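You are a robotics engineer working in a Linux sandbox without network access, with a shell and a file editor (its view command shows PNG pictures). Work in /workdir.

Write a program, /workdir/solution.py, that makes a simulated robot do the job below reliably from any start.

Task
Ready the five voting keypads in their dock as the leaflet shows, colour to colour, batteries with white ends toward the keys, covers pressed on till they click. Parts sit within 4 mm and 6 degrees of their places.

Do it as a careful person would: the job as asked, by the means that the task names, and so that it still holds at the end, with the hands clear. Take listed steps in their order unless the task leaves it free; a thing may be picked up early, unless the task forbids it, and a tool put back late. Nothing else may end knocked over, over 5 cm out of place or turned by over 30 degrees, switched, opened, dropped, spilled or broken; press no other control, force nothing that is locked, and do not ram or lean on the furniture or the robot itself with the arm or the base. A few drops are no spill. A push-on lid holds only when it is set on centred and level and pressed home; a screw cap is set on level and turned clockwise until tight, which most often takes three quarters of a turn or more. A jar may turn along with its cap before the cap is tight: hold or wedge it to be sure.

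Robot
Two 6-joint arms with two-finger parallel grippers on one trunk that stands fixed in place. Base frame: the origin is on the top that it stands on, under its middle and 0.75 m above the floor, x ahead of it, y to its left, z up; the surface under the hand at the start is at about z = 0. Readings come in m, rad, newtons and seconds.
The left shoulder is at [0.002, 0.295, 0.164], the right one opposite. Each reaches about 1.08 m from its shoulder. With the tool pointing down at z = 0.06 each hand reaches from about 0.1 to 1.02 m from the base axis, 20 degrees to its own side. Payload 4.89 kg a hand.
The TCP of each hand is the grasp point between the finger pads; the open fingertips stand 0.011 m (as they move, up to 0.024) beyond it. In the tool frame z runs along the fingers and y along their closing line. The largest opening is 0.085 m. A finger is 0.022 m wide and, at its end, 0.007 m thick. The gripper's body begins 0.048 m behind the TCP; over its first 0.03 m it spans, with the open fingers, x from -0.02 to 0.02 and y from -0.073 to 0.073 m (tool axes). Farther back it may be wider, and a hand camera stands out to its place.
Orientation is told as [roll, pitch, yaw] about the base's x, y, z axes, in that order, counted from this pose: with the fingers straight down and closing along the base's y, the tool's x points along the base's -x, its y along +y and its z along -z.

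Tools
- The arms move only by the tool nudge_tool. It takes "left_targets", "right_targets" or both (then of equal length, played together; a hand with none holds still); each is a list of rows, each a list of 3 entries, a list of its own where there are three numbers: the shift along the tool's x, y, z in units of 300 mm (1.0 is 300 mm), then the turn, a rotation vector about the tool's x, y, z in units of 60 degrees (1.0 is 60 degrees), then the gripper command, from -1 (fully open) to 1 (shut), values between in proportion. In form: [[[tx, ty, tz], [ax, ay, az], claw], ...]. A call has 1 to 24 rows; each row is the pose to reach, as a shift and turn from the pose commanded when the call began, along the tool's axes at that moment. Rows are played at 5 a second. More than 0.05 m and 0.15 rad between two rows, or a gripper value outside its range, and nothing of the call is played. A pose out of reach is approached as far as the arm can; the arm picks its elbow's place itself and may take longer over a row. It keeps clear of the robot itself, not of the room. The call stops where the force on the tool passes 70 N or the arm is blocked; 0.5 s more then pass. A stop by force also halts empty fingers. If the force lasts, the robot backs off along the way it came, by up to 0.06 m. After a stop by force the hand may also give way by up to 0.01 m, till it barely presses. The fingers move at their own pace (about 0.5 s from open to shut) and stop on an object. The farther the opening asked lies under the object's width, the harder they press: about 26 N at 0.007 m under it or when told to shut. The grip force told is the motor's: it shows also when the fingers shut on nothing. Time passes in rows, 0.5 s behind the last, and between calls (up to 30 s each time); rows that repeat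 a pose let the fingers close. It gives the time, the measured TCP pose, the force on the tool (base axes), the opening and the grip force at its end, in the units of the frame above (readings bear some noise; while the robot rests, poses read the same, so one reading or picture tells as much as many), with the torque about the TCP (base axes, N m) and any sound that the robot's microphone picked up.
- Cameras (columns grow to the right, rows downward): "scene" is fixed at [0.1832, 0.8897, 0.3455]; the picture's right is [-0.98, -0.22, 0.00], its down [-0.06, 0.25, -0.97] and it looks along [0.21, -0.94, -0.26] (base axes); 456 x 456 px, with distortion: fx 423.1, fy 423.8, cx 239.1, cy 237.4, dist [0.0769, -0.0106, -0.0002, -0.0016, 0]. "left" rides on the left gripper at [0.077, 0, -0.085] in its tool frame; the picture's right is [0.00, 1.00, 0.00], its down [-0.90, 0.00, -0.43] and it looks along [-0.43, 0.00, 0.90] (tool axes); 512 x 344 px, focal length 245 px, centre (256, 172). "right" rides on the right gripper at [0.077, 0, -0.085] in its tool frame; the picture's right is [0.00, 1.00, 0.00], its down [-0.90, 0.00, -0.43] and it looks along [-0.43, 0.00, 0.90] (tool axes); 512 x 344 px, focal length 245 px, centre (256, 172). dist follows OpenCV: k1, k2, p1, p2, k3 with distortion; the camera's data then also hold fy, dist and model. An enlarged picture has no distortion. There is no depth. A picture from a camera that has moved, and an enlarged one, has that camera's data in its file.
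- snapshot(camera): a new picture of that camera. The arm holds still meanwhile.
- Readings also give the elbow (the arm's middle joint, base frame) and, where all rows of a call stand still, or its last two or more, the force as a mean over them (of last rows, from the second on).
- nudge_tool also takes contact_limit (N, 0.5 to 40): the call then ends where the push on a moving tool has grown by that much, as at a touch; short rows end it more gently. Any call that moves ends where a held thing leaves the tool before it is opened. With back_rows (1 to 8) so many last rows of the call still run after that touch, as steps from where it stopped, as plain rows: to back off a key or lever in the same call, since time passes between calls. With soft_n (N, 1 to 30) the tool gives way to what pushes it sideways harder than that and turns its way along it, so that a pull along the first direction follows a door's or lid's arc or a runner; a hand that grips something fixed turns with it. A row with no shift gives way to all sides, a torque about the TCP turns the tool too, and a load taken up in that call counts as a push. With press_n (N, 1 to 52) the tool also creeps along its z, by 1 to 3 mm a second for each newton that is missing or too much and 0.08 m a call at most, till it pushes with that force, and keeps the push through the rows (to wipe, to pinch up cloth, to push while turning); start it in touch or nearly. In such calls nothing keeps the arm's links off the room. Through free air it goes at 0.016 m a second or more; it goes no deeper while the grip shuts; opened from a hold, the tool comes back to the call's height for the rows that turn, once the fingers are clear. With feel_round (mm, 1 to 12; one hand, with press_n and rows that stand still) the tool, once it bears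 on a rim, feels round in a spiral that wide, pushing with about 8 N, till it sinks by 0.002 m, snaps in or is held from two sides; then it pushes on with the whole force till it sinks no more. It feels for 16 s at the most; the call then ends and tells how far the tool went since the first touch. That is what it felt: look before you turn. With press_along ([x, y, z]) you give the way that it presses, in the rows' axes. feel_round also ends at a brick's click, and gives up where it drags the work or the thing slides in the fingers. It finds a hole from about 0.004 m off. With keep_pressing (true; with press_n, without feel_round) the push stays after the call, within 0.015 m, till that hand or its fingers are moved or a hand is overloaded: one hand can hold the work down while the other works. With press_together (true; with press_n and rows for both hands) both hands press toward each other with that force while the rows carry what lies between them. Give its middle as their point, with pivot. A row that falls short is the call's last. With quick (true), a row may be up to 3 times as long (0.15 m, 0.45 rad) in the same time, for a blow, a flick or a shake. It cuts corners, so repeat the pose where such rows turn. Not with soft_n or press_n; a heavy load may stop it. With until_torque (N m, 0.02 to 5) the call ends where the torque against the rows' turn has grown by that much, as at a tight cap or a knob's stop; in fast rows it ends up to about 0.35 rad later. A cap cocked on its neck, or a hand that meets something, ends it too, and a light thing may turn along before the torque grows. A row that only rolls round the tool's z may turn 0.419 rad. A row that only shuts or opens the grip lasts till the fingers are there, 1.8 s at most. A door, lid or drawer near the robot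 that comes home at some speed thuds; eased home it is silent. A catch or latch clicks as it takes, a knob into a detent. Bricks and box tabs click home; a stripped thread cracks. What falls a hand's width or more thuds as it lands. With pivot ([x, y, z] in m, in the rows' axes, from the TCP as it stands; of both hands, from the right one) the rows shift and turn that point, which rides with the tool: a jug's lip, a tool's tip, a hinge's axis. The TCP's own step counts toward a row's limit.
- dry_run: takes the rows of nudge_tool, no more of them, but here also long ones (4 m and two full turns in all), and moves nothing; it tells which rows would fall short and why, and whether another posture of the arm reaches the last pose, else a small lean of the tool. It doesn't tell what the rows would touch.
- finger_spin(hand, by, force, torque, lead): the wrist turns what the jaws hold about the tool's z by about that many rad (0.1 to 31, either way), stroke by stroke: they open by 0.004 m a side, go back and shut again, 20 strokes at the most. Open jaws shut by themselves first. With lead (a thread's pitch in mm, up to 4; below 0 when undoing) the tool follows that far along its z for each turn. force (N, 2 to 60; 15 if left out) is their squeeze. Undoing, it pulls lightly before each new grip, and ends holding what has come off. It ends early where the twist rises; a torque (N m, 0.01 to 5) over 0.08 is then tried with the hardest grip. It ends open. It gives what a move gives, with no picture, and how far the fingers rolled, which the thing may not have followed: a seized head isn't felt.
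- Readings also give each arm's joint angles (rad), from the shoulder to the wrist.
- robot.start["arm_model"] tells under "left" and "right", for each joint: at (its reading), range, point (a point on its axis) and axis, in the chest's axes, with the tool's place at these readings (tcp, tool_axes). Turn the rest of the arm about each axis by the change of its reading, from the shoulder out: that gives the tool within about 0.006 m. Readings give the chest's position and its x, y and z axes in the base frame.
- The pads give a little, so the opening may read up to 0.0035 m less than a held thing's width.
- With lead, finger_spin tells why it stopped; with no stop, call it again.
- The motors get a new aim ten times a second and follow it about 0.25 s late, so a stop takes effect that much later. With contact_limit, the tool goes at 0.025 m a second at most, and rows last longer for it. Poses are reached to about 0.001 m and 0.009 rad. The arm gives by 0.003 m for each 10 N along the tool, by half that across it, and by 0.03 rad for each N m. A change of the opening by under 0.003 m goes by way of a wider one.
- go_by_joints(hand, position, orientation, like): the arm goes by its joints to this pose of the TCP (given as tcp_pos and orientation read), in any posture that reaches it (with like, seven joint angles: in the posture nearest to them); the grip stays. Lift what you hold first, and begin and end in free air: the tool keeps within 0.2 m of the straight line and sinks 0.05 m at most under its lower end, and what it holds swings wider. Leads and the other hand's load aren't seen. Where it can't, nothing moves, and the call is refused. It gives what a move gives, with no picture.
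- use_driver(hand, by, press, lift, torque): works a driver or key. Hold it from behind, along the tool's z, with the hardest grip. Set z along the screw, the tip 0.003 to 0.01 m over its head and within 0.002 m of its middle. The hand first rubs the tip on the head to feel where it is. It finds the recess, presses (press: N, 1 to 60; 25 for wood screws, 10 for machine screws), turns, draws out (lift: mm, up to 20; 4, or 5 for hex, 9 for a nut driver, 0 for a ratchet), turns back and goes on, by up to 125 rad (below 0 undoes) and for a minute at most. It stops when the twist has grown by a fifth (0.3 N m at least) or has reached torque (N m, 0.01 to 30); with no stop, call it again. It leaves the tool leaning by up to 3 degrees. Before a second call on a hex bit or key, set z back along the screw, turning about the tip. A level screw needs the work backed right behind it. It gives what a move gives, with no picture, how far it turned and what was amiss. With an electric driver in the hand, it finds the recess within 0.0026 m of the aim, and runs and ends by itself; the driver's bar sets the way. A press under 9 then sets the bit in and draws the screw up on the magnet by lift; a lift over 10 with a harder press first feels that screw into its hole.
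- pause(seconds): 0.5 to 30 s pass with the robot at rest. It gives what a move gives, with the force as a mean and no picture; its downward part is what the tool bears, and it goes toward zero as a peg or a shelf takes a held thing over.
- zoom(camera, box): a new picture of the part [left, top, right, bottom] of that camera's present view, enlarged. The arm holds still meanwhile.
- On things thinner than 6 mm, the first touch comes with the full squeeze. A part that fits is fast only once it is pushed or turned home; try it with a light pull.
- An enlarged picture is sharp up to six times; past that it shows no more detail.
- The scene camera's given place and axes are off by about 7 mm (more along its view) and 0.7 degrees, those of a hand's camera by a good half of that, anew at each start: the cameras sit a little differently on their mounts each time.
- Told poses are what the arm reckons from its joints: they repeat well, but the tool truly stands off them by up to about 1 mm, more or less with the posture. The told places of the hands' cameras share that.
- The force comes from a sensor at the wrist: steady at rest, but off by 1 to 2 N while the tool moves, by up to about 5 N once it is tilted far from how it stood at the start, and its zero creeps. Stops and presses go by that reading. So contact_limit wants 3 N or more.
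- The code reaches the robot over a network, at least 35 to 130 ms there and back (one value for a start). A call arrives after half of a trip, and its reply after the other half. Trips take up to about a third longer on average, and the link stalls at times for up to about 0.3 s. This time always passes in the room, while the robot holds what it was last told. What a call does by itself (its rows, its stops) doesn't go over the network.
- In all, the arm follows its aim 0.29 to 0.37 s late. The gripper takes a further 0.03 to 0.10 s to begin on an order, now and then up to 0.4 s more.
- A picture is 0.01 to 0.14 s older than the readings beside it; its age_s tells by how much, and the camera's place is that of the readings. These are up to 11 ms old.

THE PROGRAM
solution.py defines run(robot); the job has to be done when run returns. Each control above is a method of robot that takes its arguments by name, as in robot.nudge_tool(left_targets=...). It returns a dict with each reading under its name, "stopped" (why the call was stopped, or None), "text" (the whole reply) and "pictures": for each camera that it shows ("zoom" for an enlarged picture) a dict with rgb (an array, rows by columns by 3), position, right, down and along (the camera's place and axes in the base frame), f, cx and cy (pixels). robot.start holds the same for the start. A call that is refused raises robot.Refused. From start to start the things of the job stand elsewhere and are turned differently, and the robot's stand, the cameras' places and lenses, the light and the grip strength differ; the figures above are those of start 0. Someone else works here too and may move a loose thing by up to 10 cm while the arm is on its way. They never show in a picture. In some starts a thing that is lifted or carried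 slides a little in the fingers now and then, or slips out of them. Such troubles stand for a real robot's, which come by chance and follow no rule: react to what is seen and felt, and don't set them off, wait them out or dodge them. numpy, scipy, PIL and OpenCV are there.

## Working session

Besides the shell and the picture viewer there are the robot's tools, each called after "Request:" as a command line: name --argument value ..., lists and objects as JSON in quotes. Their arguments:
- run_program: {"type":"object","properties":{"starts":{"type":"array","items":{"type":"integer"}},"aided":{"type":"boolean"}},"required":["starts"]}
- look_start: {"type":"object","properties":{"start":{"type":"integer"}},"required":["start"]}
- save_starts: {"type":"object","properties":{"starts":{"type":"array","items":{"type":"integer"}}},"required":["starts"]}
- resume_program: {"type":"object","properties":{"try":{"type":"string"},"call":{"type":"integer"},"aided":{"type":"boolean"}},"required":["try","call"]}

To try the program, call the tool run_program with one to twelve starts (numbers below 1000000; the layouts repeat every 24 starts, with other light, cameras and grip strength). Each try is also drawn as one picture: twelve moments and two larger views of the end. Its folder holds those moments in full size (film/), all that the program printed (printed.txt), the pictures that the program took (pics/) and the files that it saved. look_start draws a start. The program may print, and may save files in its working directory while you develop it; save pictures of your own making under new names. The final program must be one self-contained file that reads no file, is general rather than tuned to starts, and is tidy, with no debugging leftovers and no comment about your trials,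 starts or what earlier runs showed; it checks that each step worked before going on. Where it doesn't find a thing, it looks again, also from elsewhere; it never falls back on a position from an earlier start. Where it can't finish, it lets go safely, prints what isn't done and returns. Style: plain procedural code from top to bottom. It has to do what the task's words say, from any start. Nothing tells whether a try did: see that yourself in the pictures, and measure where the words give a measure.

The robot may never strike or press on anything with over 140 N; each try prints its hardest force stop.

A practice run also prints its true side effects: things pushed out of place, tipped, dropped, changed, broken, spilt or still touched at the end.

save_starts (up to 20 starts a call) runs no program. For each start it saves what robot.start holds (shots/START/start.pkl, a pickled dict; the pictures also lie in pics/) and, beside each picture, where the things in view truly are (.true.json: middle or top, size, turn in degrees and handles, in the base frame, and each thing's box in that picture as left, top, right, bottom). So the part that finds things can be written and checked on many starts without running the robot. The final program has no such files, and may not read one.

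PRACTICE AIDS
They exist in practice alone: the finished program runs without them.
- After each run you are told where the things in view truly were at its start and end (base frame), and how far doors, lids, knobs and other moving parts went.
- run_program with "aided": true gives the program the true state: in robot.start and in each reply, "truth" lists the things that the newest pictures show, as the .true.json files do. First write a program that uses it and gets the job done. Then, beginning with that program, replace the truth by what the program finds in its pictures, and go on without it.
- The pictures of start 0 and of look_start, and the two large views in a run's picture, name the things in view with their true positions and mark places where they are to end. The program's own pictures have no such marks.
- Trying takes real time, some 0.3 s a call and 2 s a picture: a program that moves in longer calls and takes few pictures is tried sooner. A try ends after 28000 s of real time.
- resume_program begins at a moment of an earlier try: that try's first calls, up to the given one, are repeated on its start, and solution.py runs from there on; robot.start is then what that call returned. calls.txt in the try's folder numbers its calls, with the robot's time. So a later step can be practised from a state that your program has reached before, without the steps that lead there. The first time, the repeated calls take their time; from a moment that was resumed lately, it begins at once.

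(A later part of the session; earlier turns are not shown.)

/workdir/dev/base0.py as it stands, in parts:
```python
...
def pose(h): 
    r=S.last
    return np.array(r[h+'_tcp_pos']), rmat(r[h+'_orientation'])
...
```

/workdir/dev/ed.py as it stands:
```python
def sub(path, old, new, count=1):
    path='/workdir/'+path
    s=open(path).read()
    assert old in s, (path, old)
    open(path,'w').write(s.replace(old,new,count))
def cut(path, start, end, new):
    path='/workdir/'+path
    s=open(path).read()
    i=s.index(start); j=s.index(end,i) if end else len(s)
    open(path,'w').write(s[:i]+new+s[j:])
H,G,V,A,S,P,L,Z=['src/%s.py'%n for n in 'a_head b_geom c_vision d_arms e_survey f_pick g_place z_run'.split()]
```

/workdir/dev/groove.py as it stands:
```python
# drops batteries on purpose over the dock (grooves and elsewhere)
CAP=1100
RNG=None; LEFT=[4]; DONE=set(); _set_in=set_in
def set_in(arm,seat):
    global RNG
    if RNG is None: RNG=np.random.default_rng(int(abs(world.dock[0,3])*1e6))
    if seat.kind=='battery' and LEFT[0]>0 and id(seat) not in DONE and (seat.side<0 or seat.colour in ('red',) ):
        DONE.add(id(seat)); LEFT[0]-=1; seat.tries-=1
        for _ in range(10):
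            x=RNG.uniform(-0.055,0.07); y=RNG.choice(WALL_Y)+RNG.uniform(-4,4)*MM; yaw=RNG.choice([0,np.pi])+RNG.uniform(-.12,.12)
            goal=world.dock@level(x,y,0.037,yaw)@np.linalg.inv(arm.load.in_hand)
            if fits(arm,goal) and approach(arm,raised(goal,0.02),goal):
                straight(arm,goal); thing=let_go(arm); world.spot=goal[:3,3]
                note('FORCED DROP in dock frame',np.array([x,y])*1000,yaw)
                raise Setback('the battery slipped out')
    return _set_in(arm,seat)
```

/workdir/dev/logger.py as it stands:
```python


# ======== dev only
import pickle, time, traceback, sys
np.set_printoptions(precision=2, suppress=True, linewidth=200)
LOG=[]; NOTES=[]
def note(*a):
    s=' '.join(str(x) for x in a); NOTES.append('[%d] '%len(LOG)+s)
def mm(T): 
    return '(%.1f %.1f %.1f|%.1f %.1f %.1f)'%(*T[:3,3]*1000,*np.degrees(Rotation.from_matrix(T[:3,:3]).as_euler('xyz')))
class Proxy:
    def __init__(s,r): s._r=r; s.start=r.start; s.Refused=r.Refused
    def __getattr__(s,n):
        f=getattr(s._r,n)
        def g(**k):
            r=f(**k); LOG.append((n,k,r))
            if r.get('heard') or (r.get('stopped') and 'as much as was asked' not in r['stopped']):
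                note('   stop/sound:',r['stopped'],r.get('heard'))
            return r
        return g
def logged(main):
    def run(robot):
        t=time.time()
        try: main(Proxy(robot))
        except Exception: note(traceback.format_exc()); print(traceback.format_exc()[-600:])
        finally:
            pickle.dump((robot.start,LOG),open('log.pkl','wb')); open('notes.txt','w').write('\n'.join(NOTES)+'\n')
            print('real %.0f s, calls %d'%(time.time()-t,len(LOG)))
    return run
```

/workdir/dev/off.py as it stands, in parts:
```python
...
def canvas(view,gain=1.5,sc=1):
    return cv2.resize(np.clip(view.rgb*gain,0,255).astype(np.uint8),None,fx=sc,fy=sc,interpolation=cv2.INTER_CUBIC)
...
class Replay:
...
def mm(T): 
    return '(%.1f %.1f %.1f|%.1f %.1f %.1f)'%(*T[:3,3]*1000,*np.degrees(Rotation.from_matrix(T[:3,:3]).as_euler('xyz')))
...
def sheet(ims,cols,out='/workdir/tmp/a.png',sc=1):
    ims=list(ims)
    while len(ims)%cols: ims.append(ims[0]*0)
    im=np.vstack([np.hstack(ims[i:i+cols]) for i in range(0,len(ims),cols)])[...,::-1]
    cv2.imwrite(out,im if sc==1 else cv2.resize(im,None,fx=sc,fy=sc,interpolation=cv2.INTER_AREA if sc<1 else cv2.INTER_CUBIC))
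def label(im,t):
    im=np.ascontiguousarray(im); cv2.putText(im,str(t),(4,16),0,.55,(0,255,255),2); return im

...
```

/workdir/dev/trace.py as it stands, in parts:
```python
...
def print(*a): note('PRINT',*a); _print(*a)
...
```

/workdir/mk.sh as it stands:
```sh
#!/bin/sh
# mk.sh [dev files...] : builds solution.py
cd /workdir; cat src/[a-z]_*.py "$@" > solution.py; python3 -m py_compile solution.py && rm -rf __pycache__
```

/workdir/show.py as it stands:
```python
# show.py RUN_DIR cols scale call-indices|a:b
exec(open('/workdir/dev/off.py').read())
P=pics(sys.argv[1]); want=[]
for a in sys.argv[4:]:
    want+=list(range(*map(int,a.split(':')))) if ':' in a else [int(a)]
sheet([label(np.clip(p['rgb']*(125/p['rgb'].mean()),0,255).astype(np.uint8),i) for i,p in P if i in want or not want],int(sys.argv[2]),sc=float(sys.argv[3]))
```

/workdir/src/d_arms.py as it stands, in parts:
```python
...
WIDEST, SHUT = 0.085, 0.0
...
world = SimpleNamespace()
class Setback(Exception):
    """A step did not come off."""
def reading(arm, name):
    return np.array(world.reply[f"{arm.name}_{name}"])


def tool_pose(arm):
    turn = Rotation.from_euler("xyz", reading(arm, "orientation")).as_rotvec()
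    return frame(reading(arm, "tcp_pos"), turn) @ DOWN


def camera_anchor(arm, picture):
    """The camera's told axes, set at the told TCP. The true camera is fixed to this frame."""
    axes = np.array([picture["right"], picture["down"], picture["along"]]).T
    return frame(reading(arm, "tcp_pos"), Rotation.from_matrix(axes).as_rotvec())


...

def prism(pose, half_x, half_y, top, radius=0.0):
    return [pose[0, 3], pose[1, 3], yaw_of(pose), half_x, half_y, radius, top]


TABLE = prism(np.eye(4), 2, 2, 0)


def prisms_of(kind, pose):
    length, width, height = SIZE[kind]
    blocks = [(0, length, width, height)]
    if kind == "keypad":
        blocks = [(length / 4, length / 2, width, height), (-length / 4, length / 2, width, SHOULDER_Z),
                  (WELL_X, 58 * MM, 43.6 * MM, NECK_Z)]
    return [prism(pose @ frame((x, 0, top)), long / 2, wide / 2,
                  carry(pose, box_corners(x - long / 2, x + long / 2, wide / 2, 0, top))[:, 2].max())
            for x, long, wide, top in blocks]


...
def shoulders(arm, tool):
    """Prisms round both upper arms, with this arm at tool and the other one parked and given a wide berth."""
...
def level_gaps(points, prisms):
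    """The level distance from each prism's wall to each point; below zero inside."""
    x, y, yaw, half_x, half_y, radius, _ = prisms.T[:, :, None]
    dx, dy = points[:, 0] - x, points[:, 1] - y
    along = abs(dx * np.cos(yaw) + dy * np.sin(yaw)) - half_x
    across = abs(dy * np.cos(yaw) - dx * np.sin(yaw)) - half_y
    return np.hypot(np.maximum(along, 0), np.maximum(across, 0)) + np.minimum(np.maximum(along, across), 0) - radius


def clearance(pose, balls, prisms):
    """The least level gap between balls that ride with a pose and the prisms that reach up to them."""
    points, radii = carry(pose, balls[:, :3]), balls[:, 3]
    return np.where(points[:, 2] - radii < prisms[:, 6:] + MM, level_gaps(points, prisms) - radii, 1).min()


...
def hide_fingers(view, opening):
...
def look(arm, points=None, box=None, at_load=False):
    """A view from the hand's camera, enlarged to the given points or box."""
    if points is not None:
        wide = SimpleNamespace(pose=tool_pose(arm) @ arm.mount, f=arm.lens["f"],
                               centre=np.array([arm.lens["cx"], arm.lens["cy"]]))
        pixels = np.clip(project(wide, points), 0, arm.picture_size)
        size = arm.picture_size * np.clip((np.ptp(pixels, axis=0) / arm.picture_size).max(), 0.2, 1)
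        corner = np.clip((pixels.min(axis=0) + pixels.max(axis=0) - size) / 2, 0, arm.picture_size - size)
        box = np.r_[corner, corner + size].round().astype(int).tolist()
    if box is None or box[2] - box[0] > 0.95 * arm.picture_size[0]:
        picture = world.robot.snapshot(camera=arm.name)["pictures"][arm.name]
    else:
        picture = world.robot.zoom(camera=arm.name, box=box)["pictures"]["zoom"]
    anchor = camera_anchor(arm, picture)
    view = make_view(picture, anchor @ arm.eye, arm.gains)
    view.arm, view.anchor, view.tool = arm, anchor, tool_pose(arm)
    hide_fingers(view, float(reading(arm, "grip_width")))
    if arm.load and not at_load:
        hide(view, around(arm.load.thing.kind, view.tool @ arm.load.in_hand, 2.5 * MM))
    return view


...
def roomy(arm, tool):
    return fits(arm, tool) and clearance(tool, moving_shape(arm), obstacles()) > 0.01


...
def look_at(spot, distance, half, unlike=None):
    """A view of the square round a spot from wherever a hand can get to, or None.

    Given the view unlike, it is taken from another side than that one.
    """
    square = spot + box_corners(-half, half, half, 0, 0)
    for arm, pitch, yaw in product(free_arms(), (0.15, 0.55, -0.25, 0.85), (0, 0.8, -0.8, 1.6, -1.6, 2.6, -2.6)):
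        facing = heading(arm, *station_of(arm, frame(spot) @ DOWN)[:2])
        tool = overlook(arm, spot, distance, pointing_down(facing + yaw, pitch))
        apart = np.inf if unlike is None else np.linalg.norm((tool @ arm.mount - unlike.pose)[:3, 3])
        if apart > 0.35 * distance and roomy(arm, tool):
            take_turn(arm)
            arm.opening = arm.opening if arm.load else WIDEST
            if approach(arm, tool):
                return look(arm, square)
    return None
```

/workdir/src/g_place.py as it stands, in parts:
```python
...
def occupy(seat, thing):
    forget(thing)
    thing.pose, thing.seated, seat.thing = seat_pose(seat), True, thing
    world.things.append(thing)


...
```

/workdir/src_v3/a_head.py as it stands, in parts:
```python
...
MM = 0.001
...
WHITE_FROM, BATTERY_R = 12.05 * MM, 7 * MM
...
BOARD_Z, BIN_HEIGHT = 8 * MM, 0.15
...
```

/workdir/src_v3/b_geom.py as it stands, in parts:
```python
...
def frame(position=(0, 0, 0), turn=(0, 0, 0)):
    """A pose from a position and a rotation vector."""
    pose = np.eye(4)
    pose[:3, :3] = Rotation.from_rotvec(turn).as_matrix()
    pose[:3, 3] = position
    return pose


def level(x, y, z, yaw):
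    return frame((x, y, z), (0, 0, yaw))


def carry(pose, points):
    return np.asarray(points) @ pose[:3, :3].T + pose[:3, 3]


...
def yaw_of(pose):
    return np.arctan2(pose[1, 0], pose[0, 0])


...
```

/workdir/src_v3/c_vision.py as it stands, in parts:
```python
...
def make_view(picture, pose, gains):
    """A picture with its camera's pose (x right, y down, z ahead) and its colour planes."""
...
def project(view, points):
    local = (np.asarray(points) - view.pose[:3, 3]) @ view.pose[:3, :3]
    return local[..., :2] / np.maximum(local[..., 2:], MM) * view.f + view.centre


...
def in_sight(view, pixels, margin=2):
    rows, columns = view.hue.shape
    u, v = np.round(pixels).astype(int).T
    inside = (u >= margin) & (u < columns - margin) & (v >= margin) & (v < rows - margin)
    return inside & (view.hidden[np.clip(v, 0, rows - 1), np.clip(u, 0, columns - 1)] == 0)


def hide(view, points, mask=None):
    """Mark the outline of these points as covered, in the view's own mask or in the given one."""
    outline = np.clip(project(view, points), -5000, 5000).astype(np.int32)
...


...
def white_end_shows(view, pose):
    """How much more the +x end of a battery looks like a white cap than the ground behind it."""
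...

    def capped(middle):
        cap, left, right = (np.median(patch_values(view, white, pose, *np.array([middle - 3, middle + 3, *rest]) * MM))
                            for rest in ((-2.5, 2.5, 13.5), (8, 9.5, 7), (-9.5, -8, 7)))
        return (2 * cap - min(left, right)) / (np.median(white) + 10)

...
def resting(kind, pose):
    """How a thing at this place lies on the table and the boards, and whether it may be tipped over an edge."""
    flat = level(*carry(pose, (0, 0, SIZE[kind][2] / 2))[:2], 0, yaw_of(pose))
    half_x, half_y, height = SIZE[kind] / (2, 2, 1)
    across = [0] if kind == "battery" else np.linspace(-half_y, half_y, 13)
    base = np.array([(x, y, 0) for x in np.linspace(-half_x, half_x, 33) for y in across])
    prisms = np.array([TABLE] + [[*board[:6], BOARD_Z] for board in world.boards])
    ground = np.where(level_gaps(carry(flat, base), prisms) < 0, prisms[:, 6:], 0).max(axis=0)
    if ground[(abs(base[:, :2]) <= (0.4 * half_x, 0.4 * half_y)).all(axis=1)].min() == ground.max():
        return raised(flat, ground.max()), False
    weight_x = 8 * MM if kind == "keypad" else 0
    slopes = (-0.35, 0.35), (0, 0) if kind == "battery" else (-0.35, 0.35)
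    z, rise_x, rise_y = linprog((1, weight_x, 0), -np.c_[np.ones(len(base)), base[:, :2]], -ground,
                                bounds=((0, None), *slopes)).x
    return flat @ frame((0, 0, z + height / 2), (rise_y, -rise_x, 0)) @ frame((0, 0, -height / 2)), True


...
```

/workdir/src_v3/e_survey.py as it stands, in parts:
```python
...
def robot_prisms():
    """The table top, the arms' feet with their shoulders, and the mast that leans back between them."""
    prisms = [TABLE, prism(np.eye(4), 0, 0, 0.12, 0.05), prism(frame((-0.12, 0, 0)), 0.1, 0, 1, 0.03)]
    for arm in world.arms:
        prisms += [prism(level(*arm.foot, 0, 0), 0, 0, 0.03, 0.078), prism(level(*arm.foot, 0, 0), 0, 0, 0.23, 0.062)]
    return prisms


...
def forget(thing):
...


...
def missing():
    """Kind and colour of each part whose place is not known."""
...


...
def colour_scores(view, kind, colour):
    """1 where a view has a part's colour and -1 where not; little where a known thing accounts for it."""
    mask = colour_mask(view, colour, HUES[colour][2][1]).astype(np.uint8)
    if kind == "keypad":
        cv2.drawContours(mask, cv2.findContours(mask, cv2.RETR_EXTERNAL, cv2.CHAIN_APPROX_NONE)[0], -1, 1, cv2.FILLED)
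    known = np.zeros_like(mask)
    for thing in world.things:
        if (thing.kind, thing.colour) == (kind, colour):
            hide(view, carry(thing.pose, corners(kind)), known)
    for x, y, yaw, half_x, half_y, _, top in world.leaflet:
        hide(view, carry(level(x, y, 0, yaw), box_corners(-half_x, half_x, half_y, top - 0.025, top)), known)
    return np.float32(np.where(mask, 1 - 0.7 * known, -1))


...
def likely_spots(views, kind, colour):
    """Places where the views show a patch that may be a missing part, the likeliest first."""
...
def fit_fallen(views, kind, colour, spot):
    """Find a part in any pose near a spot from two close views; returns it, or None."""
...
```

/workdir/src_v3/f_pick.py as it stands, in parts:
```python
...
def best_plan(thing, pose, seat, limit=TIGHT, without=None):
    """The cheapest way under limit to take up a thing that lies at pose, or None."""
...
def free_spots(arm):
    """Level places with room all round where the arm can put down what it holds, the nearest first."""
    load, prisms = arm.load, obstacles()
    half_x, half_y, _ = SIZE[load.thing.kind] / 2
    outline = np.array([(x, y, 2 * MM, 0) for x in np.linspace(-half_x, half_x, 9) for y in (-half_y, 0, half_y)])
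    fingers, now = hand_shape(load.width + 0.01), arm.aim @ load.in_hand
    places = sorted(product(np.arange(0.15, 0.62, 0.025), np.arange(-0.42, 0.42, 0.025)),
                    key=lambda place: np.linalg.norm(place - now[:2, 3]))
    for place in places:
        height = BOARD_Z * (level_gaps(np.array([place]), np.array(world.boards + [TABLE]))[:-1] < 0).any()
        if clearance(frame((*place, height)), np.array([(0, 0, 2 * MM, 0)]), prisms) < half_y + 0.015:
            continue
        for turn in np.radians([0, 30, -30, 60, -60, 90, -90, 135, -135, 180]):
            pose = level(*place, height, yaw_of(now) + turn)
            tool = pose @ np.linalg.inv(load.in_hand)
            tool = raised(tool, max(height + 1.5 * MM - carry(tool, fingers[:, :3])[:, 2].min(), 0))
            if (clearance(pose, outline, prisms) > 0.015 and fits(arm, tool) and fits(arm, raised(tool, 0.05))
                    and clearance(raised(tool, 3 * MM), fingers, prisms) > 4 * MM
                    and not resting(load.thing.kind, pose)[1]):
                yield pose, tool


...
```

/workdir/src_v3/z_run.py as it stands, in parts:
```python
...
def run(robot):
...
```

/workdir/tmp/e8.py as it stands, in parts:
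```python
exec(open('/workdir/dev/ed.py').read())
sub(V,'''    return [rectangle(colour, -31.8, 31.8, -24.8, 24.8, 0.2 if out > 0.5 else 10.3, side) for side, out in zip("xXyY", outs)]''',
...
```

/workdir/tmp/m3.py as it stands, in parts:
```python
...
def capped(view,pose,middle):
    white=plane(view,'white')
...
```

```bash
cd /workdir && cp -r src src_v4 && grep -n "prism\|TABLE\b" src/*.py | grep -v "^src/d_arms.py.*def " | cut -c1-150 | wc -l && python3 - <<'E'
exec(open('dev/ed.py').read())
sub(A,'''def prism(pose, half_x, half_y, top, radius=0.0):
    return [pose[0, 3], pose[1, 3], yaw_of(pose), half_x, half_y, radius, top]


TABLE = prism(np.eye(4), 2, 2, 0)
''','''def prism(pose, half_x, half_y, top, radius=0.0, bottom=-1.0):
    """An upright block, widened all round by radius."""
    return [pose[0, 3], pose[1, 3], yaw_of(pose), half_x, half_y, radius, top, bottom]


def outline_of(block):
    """Points round the top of a prism, and round its bottom or where it meets the table."""
    x, y, yaw, half_x, half_y, radius, top, bottom = block
    ways = np.exp(2j * np.pi * (np.arange(24) + 0.5) / 24)
    ring = np.sign(ways.real) * half_x + 1j * np.sign(ways.imag) * half_y + radius * ways
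    return carry(level(x, y, 0, yaw), [(point.real, point.imag, z) for point in ring for z in (max(bottom, 0), top)])


TABLE = prism(np.eye(4), 2, 2, 0)
# The mast between the arms: its round foot, and the head that juts out over the table.
MAST = [prism(np.eye(4), 0, 0, 0.07, 0.05), prism(frame((0.013, 0, 0)), 0.063, 0.03, 0.125, bottom=0.07)]
''')
sub(A,'''    x, y, yaw, half_x, half_y, radius, _ = prisms.T[:, :, None]
''','''    x, y, yaw, half_x, half_y, radius = prisms.T[:6, :, None]
''')
sub(A,'''    """The least level gap between balls that ride with a pose and the prisms that reach up to them."""
    points, radii = carry(pose, balls[:, :3]), balls[:, 3]
    return np.where(points[:, 2] - radii < prisms[:, 6:] + MM, level_gaps(points, prisms) - radii, 1).min()
''','''    """The least level gap between balls that ride with a pose and the prisms at their height."""
    points, radii = carry(pose, balls[:, :3]), balls[:, 3]
    beside = (points[:, 2] - radii < prisms[:, 6:7] + MM) & (points[:, 2] + radii > prisms[:, 7:])
    return np.where(beside, level_gaps(points, prisms) - radii, 1).min()
''')
sub(A,'''    hide_fingers(view, float(reading(arm, "grip_width")))
''','''    hide_fingers(view, float(reading(arm, "grip_width")))
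    for block in MAST:
        hide(view, outline_of(block))
''')
sub(A,'''        apart = np.inf if unlike is None else np.linalg.norm((tool @ arm.mount - unlike.pose)[:3, 3])
        if apart > 0.35 * distance and roomy(arm, tool):
''','''        eye = (tool @ arm.mount)[:3, 3]
        apart = np.inf if unlike is None else np.linalg.norm(eye - unlike.pose[:3, 3])
        sight = np.c_[np.linspace(eye, spot, 20), np.linspace(0.025, 0, 20)]
        if apart > 0.35 * distance and clearance(np.eye(4), sight, np.array(MAST[1:])) > 0 and roomy(arm, tool):
''')
sub(V,'''    prisms = np.array([TABLE] + [[*board[:6], BOARD_Z] for board in world.boards])
    ground = np.where(level_gaps(carry(flat, base), prisms) < 0, prisms[:, 6:], 0).max(axis=0)
''','''    ground = ground_under(carry(flat, base))
''')
sub(A,'''def clearance(pose''','''def ground_under(points):
    """The height of the table or board under each point."""
    return BOARD_Z * (level_gaps(points, np.array(world.boards + [TABLE]))[:-1] < 0).any(axis=0)


def clearance(pose''')
sub(P,'''        height = BOARD_Z * (level_gaps(np.array([place]), np.array(world.boards + [TABLE]))[:-1] < 0).any()
''','''        height = ground_under(np.array([place]))[0]
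''')
sub(V,'''    def capped(middle):
''','''    def capped(middle):
        if not in_sight(view, project(view, carry(pose, [(middle * MM, 0, BATTERY_R)])))[0]:
            return 1.3  # halfway between what bare ground and a cap give
''')
sub(S,'''    """The table top, the arms' feet with their shoulders, and the mast that leans back between them."""
    prisms = [TABLE, prism(np.eye(4), 0, 0, 0.12, 0.05), prism(frame((-0.12, 0, 0)), 0.1, 0, 1, 0.03)]
''','''    """The table top, the mast with its upper part that leans back, and the arms' feet with their shoulders."""
    prisms = [TABLE, *MAST, prism(frame((-0.12, 0, 0)), 0.1, 0, 1, 0.03)]
''')
sub(S,'''    for x, y, yaw, half_x, half_y, _, top in world.leaflet:
''','''    for x, y, yaw, half_x, half_y, _, top, _ in world.leaflet:
''')
E
cat > tmp/m4.py <<'E'
exec(open('/workdir/dev/off.py').read()); exec(open('/workdir/src/z_run.py').read())
ims=[]
for d,ids in (('runs/022_start168',(188,191,194)),('runs/026_start193',(272,290,293,296,429))):
    R=Replay(d,52)
    try: run(R)
    except End as e: print('end',e,R.i)
    for i in ids:
        n,k,r=R.log[i]; arm=[a for a in world.arms if a.name==k['camera']][0]; j=i
        while '%s_tcp_pos'%arm.name not in R.log[j][2]: j-=1
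        world.reply=R.log[j][2]; p=list(r['pictures'].values())[0]
        v=make_view(p,camera_anchor(arm,p)@arm.eye,arm.gains); im=canvas(v,125/v.rgb.mean(),1)
        for b,col in zip(MAST,((255,0,255),(0,255,0))):
            cv2.polylines(im,[cv2.convexHull(np.clip(project(v,outline_of(b)),-5000,5000).astype(np.int32))],True,col,1)
        ims.append(label(im,i))
sheet(ims,3,sc=0.75)
E
OMP_NUM_THREADS=1 timeout 500 python3 tmp/m4.py
```

```text
49
end  52
end  52
```

View /workdir/tmp/a.png

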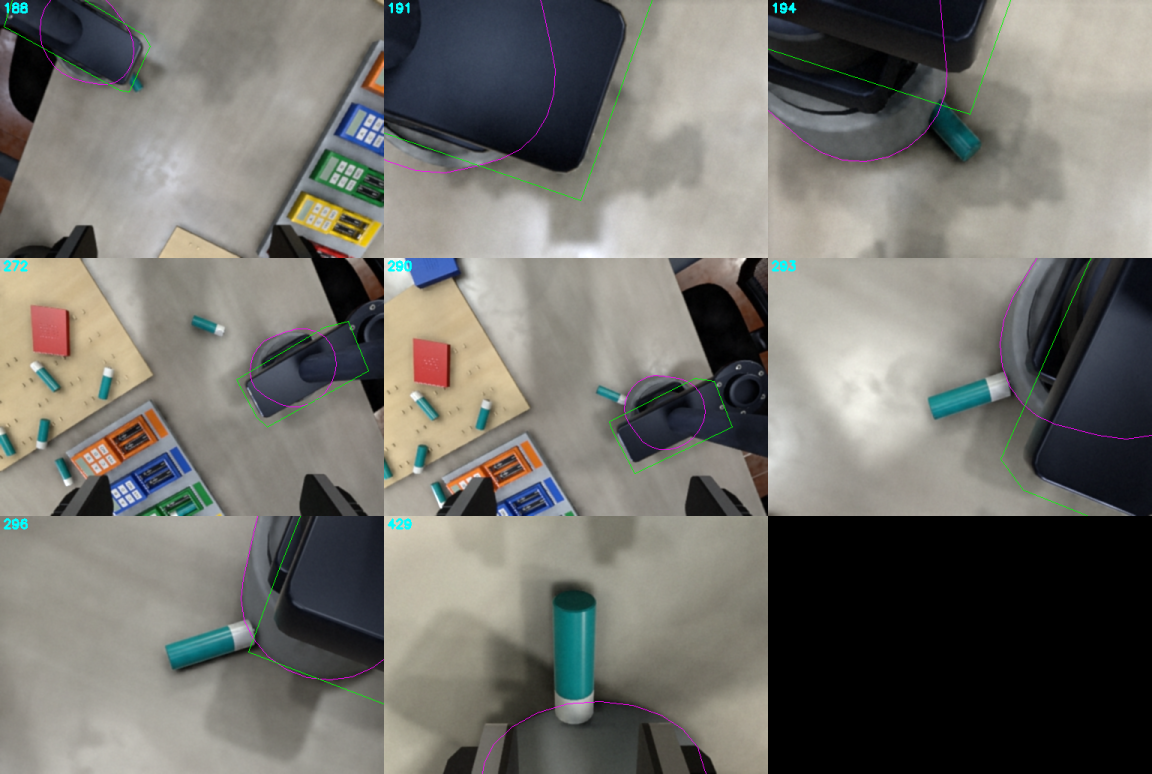

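```bash
cd /workdir && python3 - <<'E'
exec(open('dev/ed.py').read())
cut(A,'# The mast between the arms','\n\ndef prisms_of','''# The mast between the arms: its round foot, its neck, and the head that juts out over the table.
MAST = [prism(np.eye(4), 0, 0, 0.012, 0.05), prism(np.eye(4), 0.036, 0.022, 0.085, 0.006),
        prism(np.eye(4), 0.066, 0.02, 0.118, 0.006, bottom=0.085)]
''')
E
sed -i 's/((255,0,255),(0,255,0))/((255,0,255),(255,255,0),(0,255,0))/' tmp/m4.py; OMP_NUM_THREADS=1 timeout 500 python3 tmp/m4.py
```

```text
end  52
end  52
```

View /workdir/tmp/a.png

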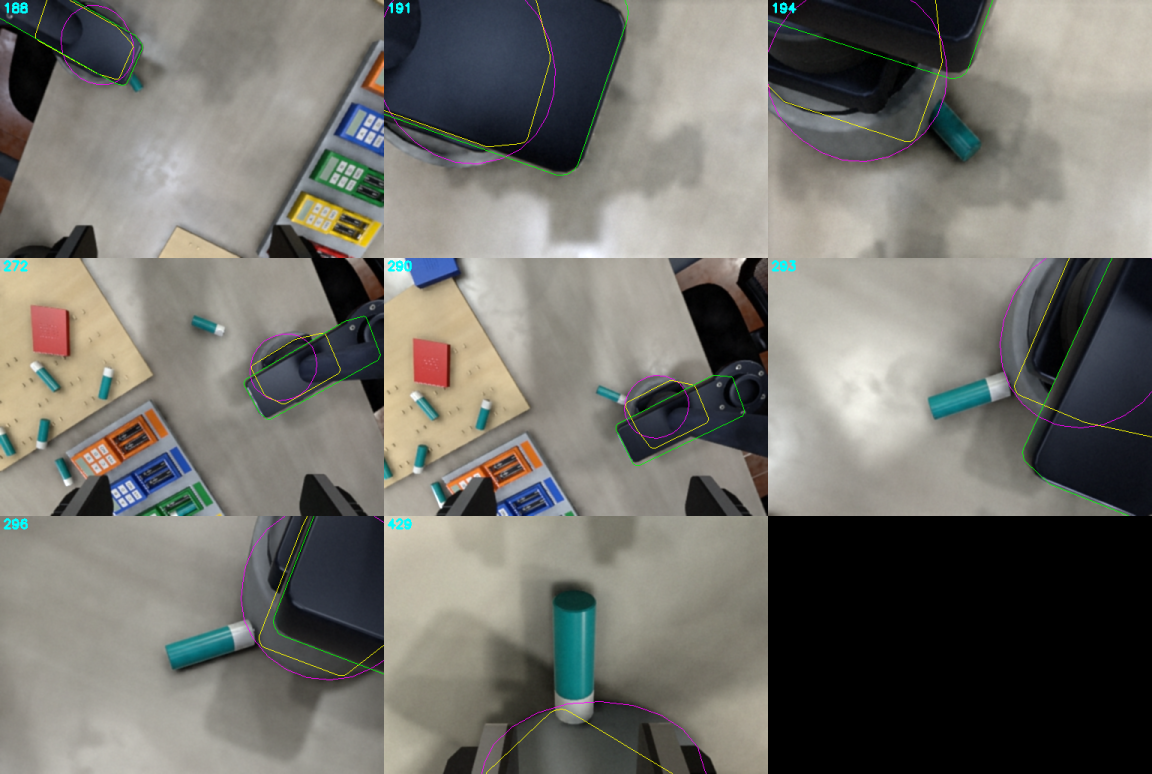

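```bash
cd /workdir && python3 - <<'E'
exec(open('dev/ed.py').read())
sub(A,'prism(np.eye(4), 0.036, 0.022, 0.085, 0.006)','prism(np.eye(4), 0.033, 0.022, 0.085, 0.006)')
sub(A,'''        sight = np.c_[np.linspace(eye, spot, 20), np.linspace(0.025, 0, 20)]
        if apart > 0.35 * distance and clearance(np.eye(4), sight, np.array(MAST[1:])) > 0 and roomy(arm, tool):
''','''        sight = np.c_[np.linspace(eye, spot, 30), np.full(30, 0.012)]
        if apart > 0.35 * distance and clearance(np.eye(4), sight, np.array(MAST[-1:])) > 0 and roomy(arm, tool):
''')
E
cat > tmp/m5.py <<'E'
exec(open('/workdir/dev/off.py').read()); exec(open('/workdir/src/z_run.py').read())
R=Replay('runs/022_start168',54)
try: run(R)
except End as e: print('end',e,R.i)
def view_at(i):
    n,k,r=R.log[i]; arm=[a for a in world.arms if a.name==k['camera']][0]; j=i
    while '%s_tcp_pos'%arm.name not in R.log[j][2]: j-=1
    world.reply=R.log[j][2]; p=list(r['pictures'].values())[0]
    v=make_view(p,camera_anchor(arm,p)@arm.eye,arm.gains); v.tool=tool_pose(arm); hide_fingers(v,float(reading(arm,'grip_width')))
    for b in MAST: hide(v,outline_of(b))
    return v
world.things=[t for t in world.things if t.kind!='battery']
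print(likely_spots([view_at(188)],'battery','teal'))
spot=np.array([.067,-.016,.02])
t=fit_fallen([view_at(194),view_at(188)],'battery','teal',spot); print(t and (mm(t.pose),t.quality))
for flip in (0,np.pi):
  t.pose=t.pose@level(0,0,0,flip)@frame((-0.013 if flip else 0,0,0))
  print(white_end_shows(view_at(194),t.pose))
  p=best_plan(t,t.pose,None,np.inf); print(p and (p.arm.name,p.cost,p.room,mm(p.grip.tool)))
for x,y,yaw in ((62,0,0),(62,0,90),(70,0,90),(75,10,60),(85,0,90),(50,40,40),(20,60,70),(60,30,120)):
  t.pose=level(x*MM,y*MM,0,np.radians(yaw)); p=best_plan(t,t.pose,None,np.inf); print(x,y,yaw,p and (p.arm.name,p.cost,p.room,mm(p.grip.tool)))
E
OMP_NUM_THREADS=1 timeout 500 python3 tmp/m5.py
```

```text
end  54
[array([ 0.065, -0.015,  0.02 ])]
('(54.3 -11.6 0.9|-0.6 -3.3 151.3)', np.float64(0.96))
0.7802245
('left', 10.766666666666666, 0.007, '(-22.7 0.0 28.8|180.0 34.4 180.0)')
-1.2536255
None
62 0 0 ('left', 10.183333333333334, 0.007, '(15.7 0.0 28.8|180.0 -34.4 180.0)')
62 0 90 None
70 0 90 ('left', 10.8125, np.float64(0.006739550419771111), '(-0.0 -8.2 26.3|-180.0 28.6 -90.0)')
75 10 60 ('left', 9.6, 0.005, '(8.7 0.0 28.8|180.0 -34.4 180.0)')
85 0 90 ('left', 10.5, 0.007, '(-0.0 -5.7 26.3|-180.0 28.6 -90.0)')
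50 40 40 ('left', 9.566666666666666, 0.007, '(19.7 0.0 29.2|180.0 -22.9 180.0)')
20 60 70 ('left', 8.097492598692313, 0.007, '(9.8 -0.0 28.5|180.0 11.5 -0.0)')
60 30 120 ('left', 141.125, np.float64(0.006243549708979751), '(-0.0 -10.7 26.3|-180.0 28.6 -90.0)')
```

```bash
cd /workdir && sed -n 36,61p runs/022_start168/notes.txt | cut -c1-120 | grep "PICK\|FORCED\|SLID\|Setback"; sed -i 's/LEFT=\[4\]/LEFT=[1]/' dev/groove.py && ./mk.sh dev/logger.py dev/groove.py dev/trace.py
```

```text
[139] FORCED DROP in dock frame [-30.43 111.99] -0.10353645242005516
[139] PRINT Setback: the battery slipped out.
[151] SLID (-30.3 114.8 18.3|0.5 -4.1 4.8)
[158] PICK battery -> ('red', 1) left cost 1.2 room 7.0 direct fallen (526.5 -87.1 18.2|-0.6 0.6 -173.8) grip (-14.0 0.0
[177] PICK battery -> ('yellow', 1) left cost 0.3 room 7.0 direct  (141.1 -12.7 -0.0|0.0 -0.0 128.1) grip (0.0 0.0 26.8|
[186] PRINT Setback: the battery was not gripped.
```

Request:
run_program --starts '[168]'

```text
start 168: the program ran to its end; ended at 847 s after 480 calls; force stops 0; side effects: none; picture: runs/027_start168/film.png
truly, at the start (base frame, m): keypad dock middle [0.445, 0.02, 0.009], turned 96.0 degrees; voting keypad middle [0.465, 0.318, 0.021], turned -89.0 degrees; voting keypad middle [0.252, 0.14, 0.013], turned -51.0 degrees; voting keypad middle [0.537, 0.32, 0.021], turned -89.0 degrees; voting keypad middle [0.321, 0.314, 0.021], turned -89.0 degrees; voting keypad middle [0.393, 0.316, 0.021], turned -89.0 degrees; battery middle [0.259, -0.4, 0.015], turned 177.0 degrees; battery middle [0.434, -0.364, 0.015], turned -87.0 degrees; battery middle [0.326, -0.377, 0.015], turned 100.0 degrees; battery cover middle [0.604, -0.509, 0.005], turned -54.0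 degrees; battery middle [0.54, -0.232, 0.015], turned -90.0 degrees; battery cover middle [0.646, -0.388, 0.005], turned 10.0 degrees; battery middle [0.502, -0.309, 0.015], turned 61.0 degrees; battery middle [0.575, -0.297, 0.015], turned -126.0 degrees; battery cover middle [0.301, -0.516, 0.005], turned 64.0 degrees; battery middle [0.398, -0.441, 0.012], turned 110.0 degrees
truly, at the end (base frame, m): keypad dock middle [0.446, 0.02, 0.009], turned 96.0 degrees; voting keypad middle [0.456, -0.128, 0.021], turned -174.0 degrees; voting keypad middle [0.447, -0.054, 0.021], turned -174.0 degrees; voting keypad middle [0.439, 0.019, 0.021], turned -174.0 degrees; voting keypad middle [0.43, 0.093, 0.021], turned -174.0 degrees; voting keypad middle [0.422, 0.167, 0.021], turned -174.0 degrees; battery middle [0.491, -0.134, 0.02], turned -174.0 degrees; battery cover middle [0.49, -0.124, 0.029], turned 6.0 degrees; battery cover middle [0.481, -0.05, 0.029], turned 6.0 degrees; battery middle [0.488, -0.115, 0.02], turned -174.0 degrees; battery cover middle [0.473, 0.023, 0.029], turned -174.0 degrees; battery cover middle [0.464, 0.097, 0.029], turned -173.0 degrees; battery middle [0.463, 0.106, 0.02], turned -174.0 degrees; battery cover middle [0.456, 0.171, 0.029], turned 6.0 degrees; battery board middle [0.408, -0.31, 0.006], turned -90.0 degrees; keypad leaflet middle [0.742, 0.112, 0.133], turned -90.0 degrees
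Setback: the battery slipped out.
All five keypads are ready in their dock.
real 1119 s, calls 480
```

```bash
cd /workdir; ls runs | tail -3; diff -rq src src_v4; sed -n 184,190p runs/022_start168/calls.txt | cut -c1-160; grep -n "MAST" src/*.py | cut -c1-170
```

```text
026_start203
026_start204
027_start168
Files src/c_vision.py and src_v4/c_vision.py differ
Files src/d_arms.py and src_v4/d_arms.py differ
Files src/e_survey.py and src_v4/e_survey.py differ
Files src/f_pick.py and src_v4/f_pick.py differ
184 327.3 s nudge_tool
185 328.6 s nudge_tool
186 329.8 s nudge_tool
187 329.9 s dry_run
188 332.2 s nudge_tool
189 332.3 s zoom
190 332.8 s dry_run
src/d_arms.py:104:MAST = [prism(np.eye(4), 0, 0, 0.012, 0.05), prism(np.eye(4), 0.033, 0.022, 0.085, 0.006),
src/d_arms.py:412:    for block in MAST:
src/d_arms.py:456:        if apart > 0.35 * distance and clearance(np.eye(4), sight, np.array(MAST[-1:])) > 0 and roomy(arm, tool):
src/e_survey.py:10:    prisms = [TABLE, *MAST, prism(frame((-0.12, 0, 0)), 0.1, 0, 1, 0.03)]
```

```bash
cd /workdir && cat > tmp/m6.py <<'E'
exec(open('/workdir/dev/off.py').read()); exec(open('/workdir/src/z_run.py').read())
import base64
R=Replay('runs/022_start168',54)
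try: run(R)
except End as e: print('end',e,R.i)
print(len(world.things),missing())
w={k:getattr(world,k) for k in('arms','boards','things','dock','leaflet','fixtures')}
open('dev/mast.py','w').write('''
import base64
STATE=pickle.loads(base64.b64decode(%r))
def make_arm(name,side):
    arm=[a for a in STATE['arms'] if a.name==name][0]; arm.aim=tool_pose(arm); arm.opening=0.028 if side>0 else WIDEST; return arm
def learn_table():
    vars(world).update(STATE)
    for s in world.seats[:5]: occupy(s,[t for t in world.things if (t.kind,t.colour)==('keypad',s.colour)][0])
    near=lambda p:min([t for t in world.things if t.kind=='battery' and not t.seated],key=lambda t:np.linalg.norm(t.pose[:2,3]-p))
    occupy(world.seats[5],near(%s))
    forget(near((.141,-.013))); world.spot=np.array([.141,-.013,0])
    raise Setback('resumed')
CAP=60
''' % (base64.b64encode(pickle.dumps(w)).decode(), sys.argv[1]))
E
grep "PICK battery" runs/022_start168/notes.txt | head -1 | cut -c1-130
```

```text
[128] PICK battery -> ('red', 1) left cost 0.0 room 7.0 direct  (275.5 -114.8 -0.0|0.0 -0.0 -71.9) grip (0.0 0.0 26.8|180.0 0.0 18
```

```bash
cd /workdir && OMP_NUM_THREADS=1 timeout 500 python3 tmp/m6.py "(.2755,-.1148)" && ./mk.sh dev/logger.py dev/mast.py dev/trace.py && wc -c solution.py
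```

```text
end  54
0 [('keypad', 'red'), ('keypad', 'yellow'), ('keypad', 'green'), ('keypad', 'blue'), ('keypad', 'orange'), ('battery', 'teal'), ('battery', 'teal'), ('battery', 'teal'), ('battery', 'teal'), ('battery', 'teal'), ('battery', 'teal'), ('battery', 'teal'), ('battery', 'teal'), ('battery', 'teal'), ('battery', 'teal'), ('cover', 'red'), ('cover', 'yellow'), ('cover', 'green'), ('cover', 'blue'), ('cover', 'orange')]
96713 solution.py
```

Request:
resume_program --try "022_start168" --call 186

```text
start 168: the program ran to its end; ended at 330 s after 0 calls; force stops 0; side effects: none; picture: runs/028_start168/film.png
truly, at the start (base frame, m): keypad dock middle [0.445, 0.02, 0.009], turned 96.0 degrees; voting keypad middle [0.465, 0.318, 0.021], turned -89.0 degrees; voting keypad middle [0.252, 0.14, 0.013], turned -51.0 degrees; voting keypad middle [0.537, 0.32, 0.021], turned -89.0 degrees; voting keypad middle [0.321, 0.314, 0.021], turned -89.0 degrees; voting keypad middle [0.393, 0.316, 0.021], turned -89.0 degrees; battery middle [0.259, -0.4, 0.015], turned 177.0 degrees; battery middle [0.434, -0.364, 0.015], turned -87.0 degrees; battery middle [0.326, -0.377, 0.015], turned 100.0 degrees; battery cover middle [0.604, -0.509, 0.005], turned -54.0 degrees; battery middle [0.54, -0.232, 0.015], turned -90.0 degrees; battery cover middle [0.646, -0.388, 0.005], turned 10.0 degrees; battery middle [0.502, -0.309, 0.015], turned 61.0 degrees; battery middle [0.575, -0.297, 0.015], turned -126.0 degrees; battery cover middle [0.301, -0.516, 0.005], turned 64.0 degrees; battery middle [0.398, -0.441, 0.012], turned 110.0 degrees
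truly, at the end (base frame, m): keypad dock middle [0.445, 0.02, 0.009], turned 96.0 degrees; voting keypad middle [0.456, -0.128, 0.021], turned -173.0 degrees; voting keypad middle [0.447, -0.053, 0.021], turned -174.0 degrees; voting keypad middle [0.438, 0.019, 0.021], turned -174.0 degrees; voting keypad middle [0.43, 0.092, 0.021], turned -173.0 degrees; voting keypad middle [0.421, 0.166, 0.021], turned -174.0 degrees; battery middle [0.491, -0.133, 0.02], turned -174.0 degrees; battery middle [0.259, -0.4, 0.015], turned 177.0 degrees; battery cover middle [0.264, -0.325, 0.013], turned -161.0 degrees; battery middle [0.434, -0.364, 0.015], turned -87.0 degrees; battery middle [0.326, -0.377, 0.015], turned 100.0 degrees; battery cover middle [0.604, -0.509, 0.005], turned -54.0 degrees; battery middle [0.54, -0.232, 0.015], turned -90.0 degrees; battery cover middle [0.646, -0.388, 0.005], turned 10.0 degrees; battery middle [0.502, -0.309, 0.015], turned 61.0 degrees; battery middle [0.575, -0.297, 0.015], turned -126.0 degrees
Traceback (most recent call last):
  File "solution.py", line 1890, in run
    try: main(Proxy(robot))
         ~~~~^^^^^^^^^^^^^^
  File "solution.py", line 1856, in run
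    step()
    ~~~~^^
  File "solution.py", line 1903, in learn_table
    for s in world.seats[:5]: occupy(s,[t for t in world.things if (t.kind,t.colour)==('keypad',s.colour)][0])
                                       ~~~~~~~~~~~~~~~~~~~~~~~~~~~~~~~~~~~~~~~~~~~~~~~~~~~~~~~~~~~~~~~~~~~^^^
IndexError: list index out of range

real 0 s, calls 0
```

```bash
cd /workdir && sed -i "s/022_start168',54)/022_start168',56)/" tmp/m6.py && OMP_NUM_THREADS=1 timeout 500 python3 tmp/m6.py "(.2755,-.1148)" | cut -c1-200 && ./mk.sh dev/logger.py dev/mast.py dev/trace.py && wc -c solution.py
```

```text
end diverged at 55: nudge_tool vs dry_run 56
20 []
103109 solution.py
```

Request:
resume_program --try "022_start168" --call 186

```text
start 168: the program ran to its end; ended at 443 s after 70 calls; force stops 0; side effects: none; picture: runs/029_start168/film.png
truly, at the start (base frame, m): keypad dock middle [0.445, 0.02, 0.009], turned 96.0 degrees; voting keypad middle [0.465, 0.318, 0.021], turned -89.0 degrees; voting keypad middle [0.252, 0.14, 0.013], turned -51.0 degrees; voting keypad middle [0.537, 0.32, 0.021], turned -89.0 degrees; voting keypad middle [0.321, 0.314, 0.021], turned -89.0 degrees; voting keypad middle [0.393, 0.316, 0.021], turned -89.0 degrees; battery middle [0.259, -0.4, 0.015], turned 177.0 degrees; battery middle [0.434, -0.364, 0.015], turned -87.0 degrees; battery middle [0.326, -0.377, 0.015], turned 100.0 degrees; battery cover middle [0.604, -0.509, 0.005], turned -54.0 degrees; battery middle [0.54, -0.232, 0.015], turned -90.0 degrees; battery cover middle [0.646, -0.388, 0.005], turned 10.0 degrees; battery middle [0.502, -0.309, 0.015], turned 61.0 degrees; battery middle [0.575, -0.297, 0.015], turned -126.0 degrees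; battery cover middle [0.301, -0.516, 0.005], turned 64.0 degrees; battery middle [0.398, -0.441, 0.012], turned 110.0 degrees
truly, at the end (base frame, m): keypad dock middle [0.446, 0.02, 0.009], turned 96.0 degrees; voting keypad middle [0.456, -0.128, 0.021], turned -173.0 degrees; voting keypad middle [0.447, -0.053, 0.021], turned -174.0 degrees; voting keypad middle [0.438, 0.02, 0.021], turned -173.0 degrees; voting keypad middle [0.43, 0.093, 0.021], turned -173.0 degrees; voting keypad middle [0.421, 0.166, 0.021], turned -174.0 degrees; battery middle [0.259, -0.4, 0.015], turned 177.0 degrees; battery cover middle [0.264, -0.325, 0.013], turned -161.0 degrees; battery middle [0.434, -0.364, 0.015], turned -87.0 degrees; battery cover middle [0.604, -0.509, 0.005], turned -54.0 degrees; battery middle [0.465, 0.087, 0.02], turned -173.0 degrees; battery middle [0.054, -0.012, 0.007], turned 151.0 degrees; battery cover middle [0.646, -0.388, 0.005], turned 10.0 degrees; battery middle [0.473, 0.014, 0.02], turned -174.0 degrees; battery middle [0.575, -0.297, 0.015], turned -126.0 degrees; battery cover middle [0.301, -0.516, 0.005], turned 64.0 degrees
Setback: resumed.
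Traceback (most recent call last):
  File "solution.py", line 1890, in run
    try: main(Proxy(robot))
         ~~~~^^^^^^^^^^^^^^
  File "solution.py", line 1856, in run
    step()
    ~~~~^^
  File "solution.py", line 1914, in g
    c=before(*a,**k) if before else None
      ~~~~~~^^^^^^^^
  File "solution.py", line 1947, in cap_
    if len(LOG)>CAP: raise Capped()
                     ^^^^^^^^^^^^^^
<run_path>.Capped

real 150 s, calls 70
```

```bash
cd /workdir && d=$(ls -d runs/029*); cut -c1-190 $d/notes.txt | head -60; python3 show.py $d 3 0.7 0:45
```

```text
[0] PRINT Setback: resumed.
[3] REVIEW missing [('battery', 'teal')] dock (445.4 20.5 -0.9|-0.0 0.3 -173.7)
[3]  SPOTS battery teal [[ 65.05 -15.14  20.  ]]
[9]  FALLEN battery teal ('(54.3 -11.3 0.5|0.1 0.0 150.3)', '0.93') q 0.93/60
[9] PICK battery -> ('yellow', 1) left cost 0.3 room 7.0 direct  (326.4 -377.9 8.0|0.0 -0.0 100.2) grip (0.0 0.0 28.5|180.0 0.0 180.0) t=339
[16]    felt [-0.41 -0.7   0.67] [-0.6 -0.5  0.1] tipz 12.3  
[19]   picked True [ 0.38  0.05 -0.03 -0.    0.36 -9.1 ] q 1.00/2 w 14.0
[23]   inhand [ -0.01  -0.13  -0.22   0.   -10.48   3.44] q 1.00/1
[24]   keypad [-1.2  -0.22  0.91  2.71 -4.58  0.48] q 0.90/1
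[27]    felt [-0.37 -0.27  0.44] [-0.3 -0.5 -0.8] tipz 28.6  
[31]    felt [-0.45 -0.08 -7.4 ] [-0.5 -0.8 -0.1] tipz 32.6 touch 
[32]    stop/sound: None snap
[32]    press 14 [0.15 1.36 6.29] [-3.  -0.3 14.4] tipz 26.3 snap
[33] PICK battery -> ('green', 1) left cost 0.3 room 7.0 direct  (502.1 -310.6 8.0|0.0 -0.0 60.2) grip (0.0 0.0 28.5|180.0 0.0 180.0) t=379
[38]    felt [ 0.02 -0.24 -1.32] [-0.8 -0.4 -0.1] tipz 14.3  
[40]   picked True [ 0.61  0.67 -0.01  0.   -0.13  6.1 ] q 1.00/2 w 14.0
[43]   inhand [-0.45 -0.17  0.51  0.    8.57  4.11] q 1.00/1
[44]   keypad [-0.45  0.27  0.81  1.55 -1.26  0.48] q 0.94/1
[46]    felt [0.36 0.06 0.27] [-0.4 -0.3 -0.8] tipz 28.7  
[50]    felt [ 0.36  0.39 -7.1 ] [-0.2 -0.1 -0.2] tipz 32.3 touch 
[51]    stop/sound: None snap
[51]    press 14 [0.24 0.61 6.1 ] [-2.  -0.3 13.6] tipz 26.2 snap
[52] PICK battery -> ('blue', 1) left cost 0.3 room 5.0 direct  (540.8 -232.9 8.0|0.0 -0.0 -90.5) grip (0.0 0.0 28.5|180.0 0.0 180.0) t=416
[56]    felt [-0.2  -0.1  -0.01] [-0.4 -0.5  0. ] tipz 12.7  
[58]   picked True [-1.41 -0.73 -0.01  0.   -0.16  8.13] q 1.00/2 w 14.0
[60]   inhand [  0.13  -0.04  -0.2    0.   -16.78  -7.25] q 0.97/1
[61]   keypad [-0.41  0.57  0.83 -0.14 -1.54  2.99] q 0.97/1
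[64]    felt [ 0.04 -0.23 -0.48] [-1.  -0.6 -0.5] tipz 29.6  
[68]    felt [-0.25  0.26 -7.3 ] [ 0.1 -0.6 -0.6] tipz 32.5 touch 
[69]    stop/sound: None snap
[69]    press 14 [0.36 0.32 6.2 ] [-2.4 -1.3 13.4] tipz 26.3 snap
[70] Traceback (most recent call last):
  File "solution.py", line 1890, in run
    try: main(Proxy(robot))
         ~~~~^^^^^^^^^^^^^^
  File "solution.py", line 1856, in run
    step()
    ~~~~^^
  File "solution.py", line 1914, in g
    c=before(*a,**k) if before else None
      ~~~~~~^^^^^^^^
  File "solution.py", line 1947, in cap_
    if len(LOG)>CAP: raise Capped()
                     ^^^^^^^^^^^^^^
<run_path>.Capped

[70] PRINT Traceback (most recent call last):
  File "solution.py", line 1890, in run
    try: main(Proxy(robot))
         ~~~~^^^^^^^^^^^^^^
  File "solution.py", line 1856, in run
    step()
    ~~~~^^
  File "solution.py", line 1914, in g
    c=before(*a,**k) if before else None
      ~~~~~~^^^^^^^^
  File "solution.py", line 1947, in cap_
    if len(LOG)>CAP: raise Capped()
                     ^^^^^^^^^^^^^^
<run_path>.Capped
```

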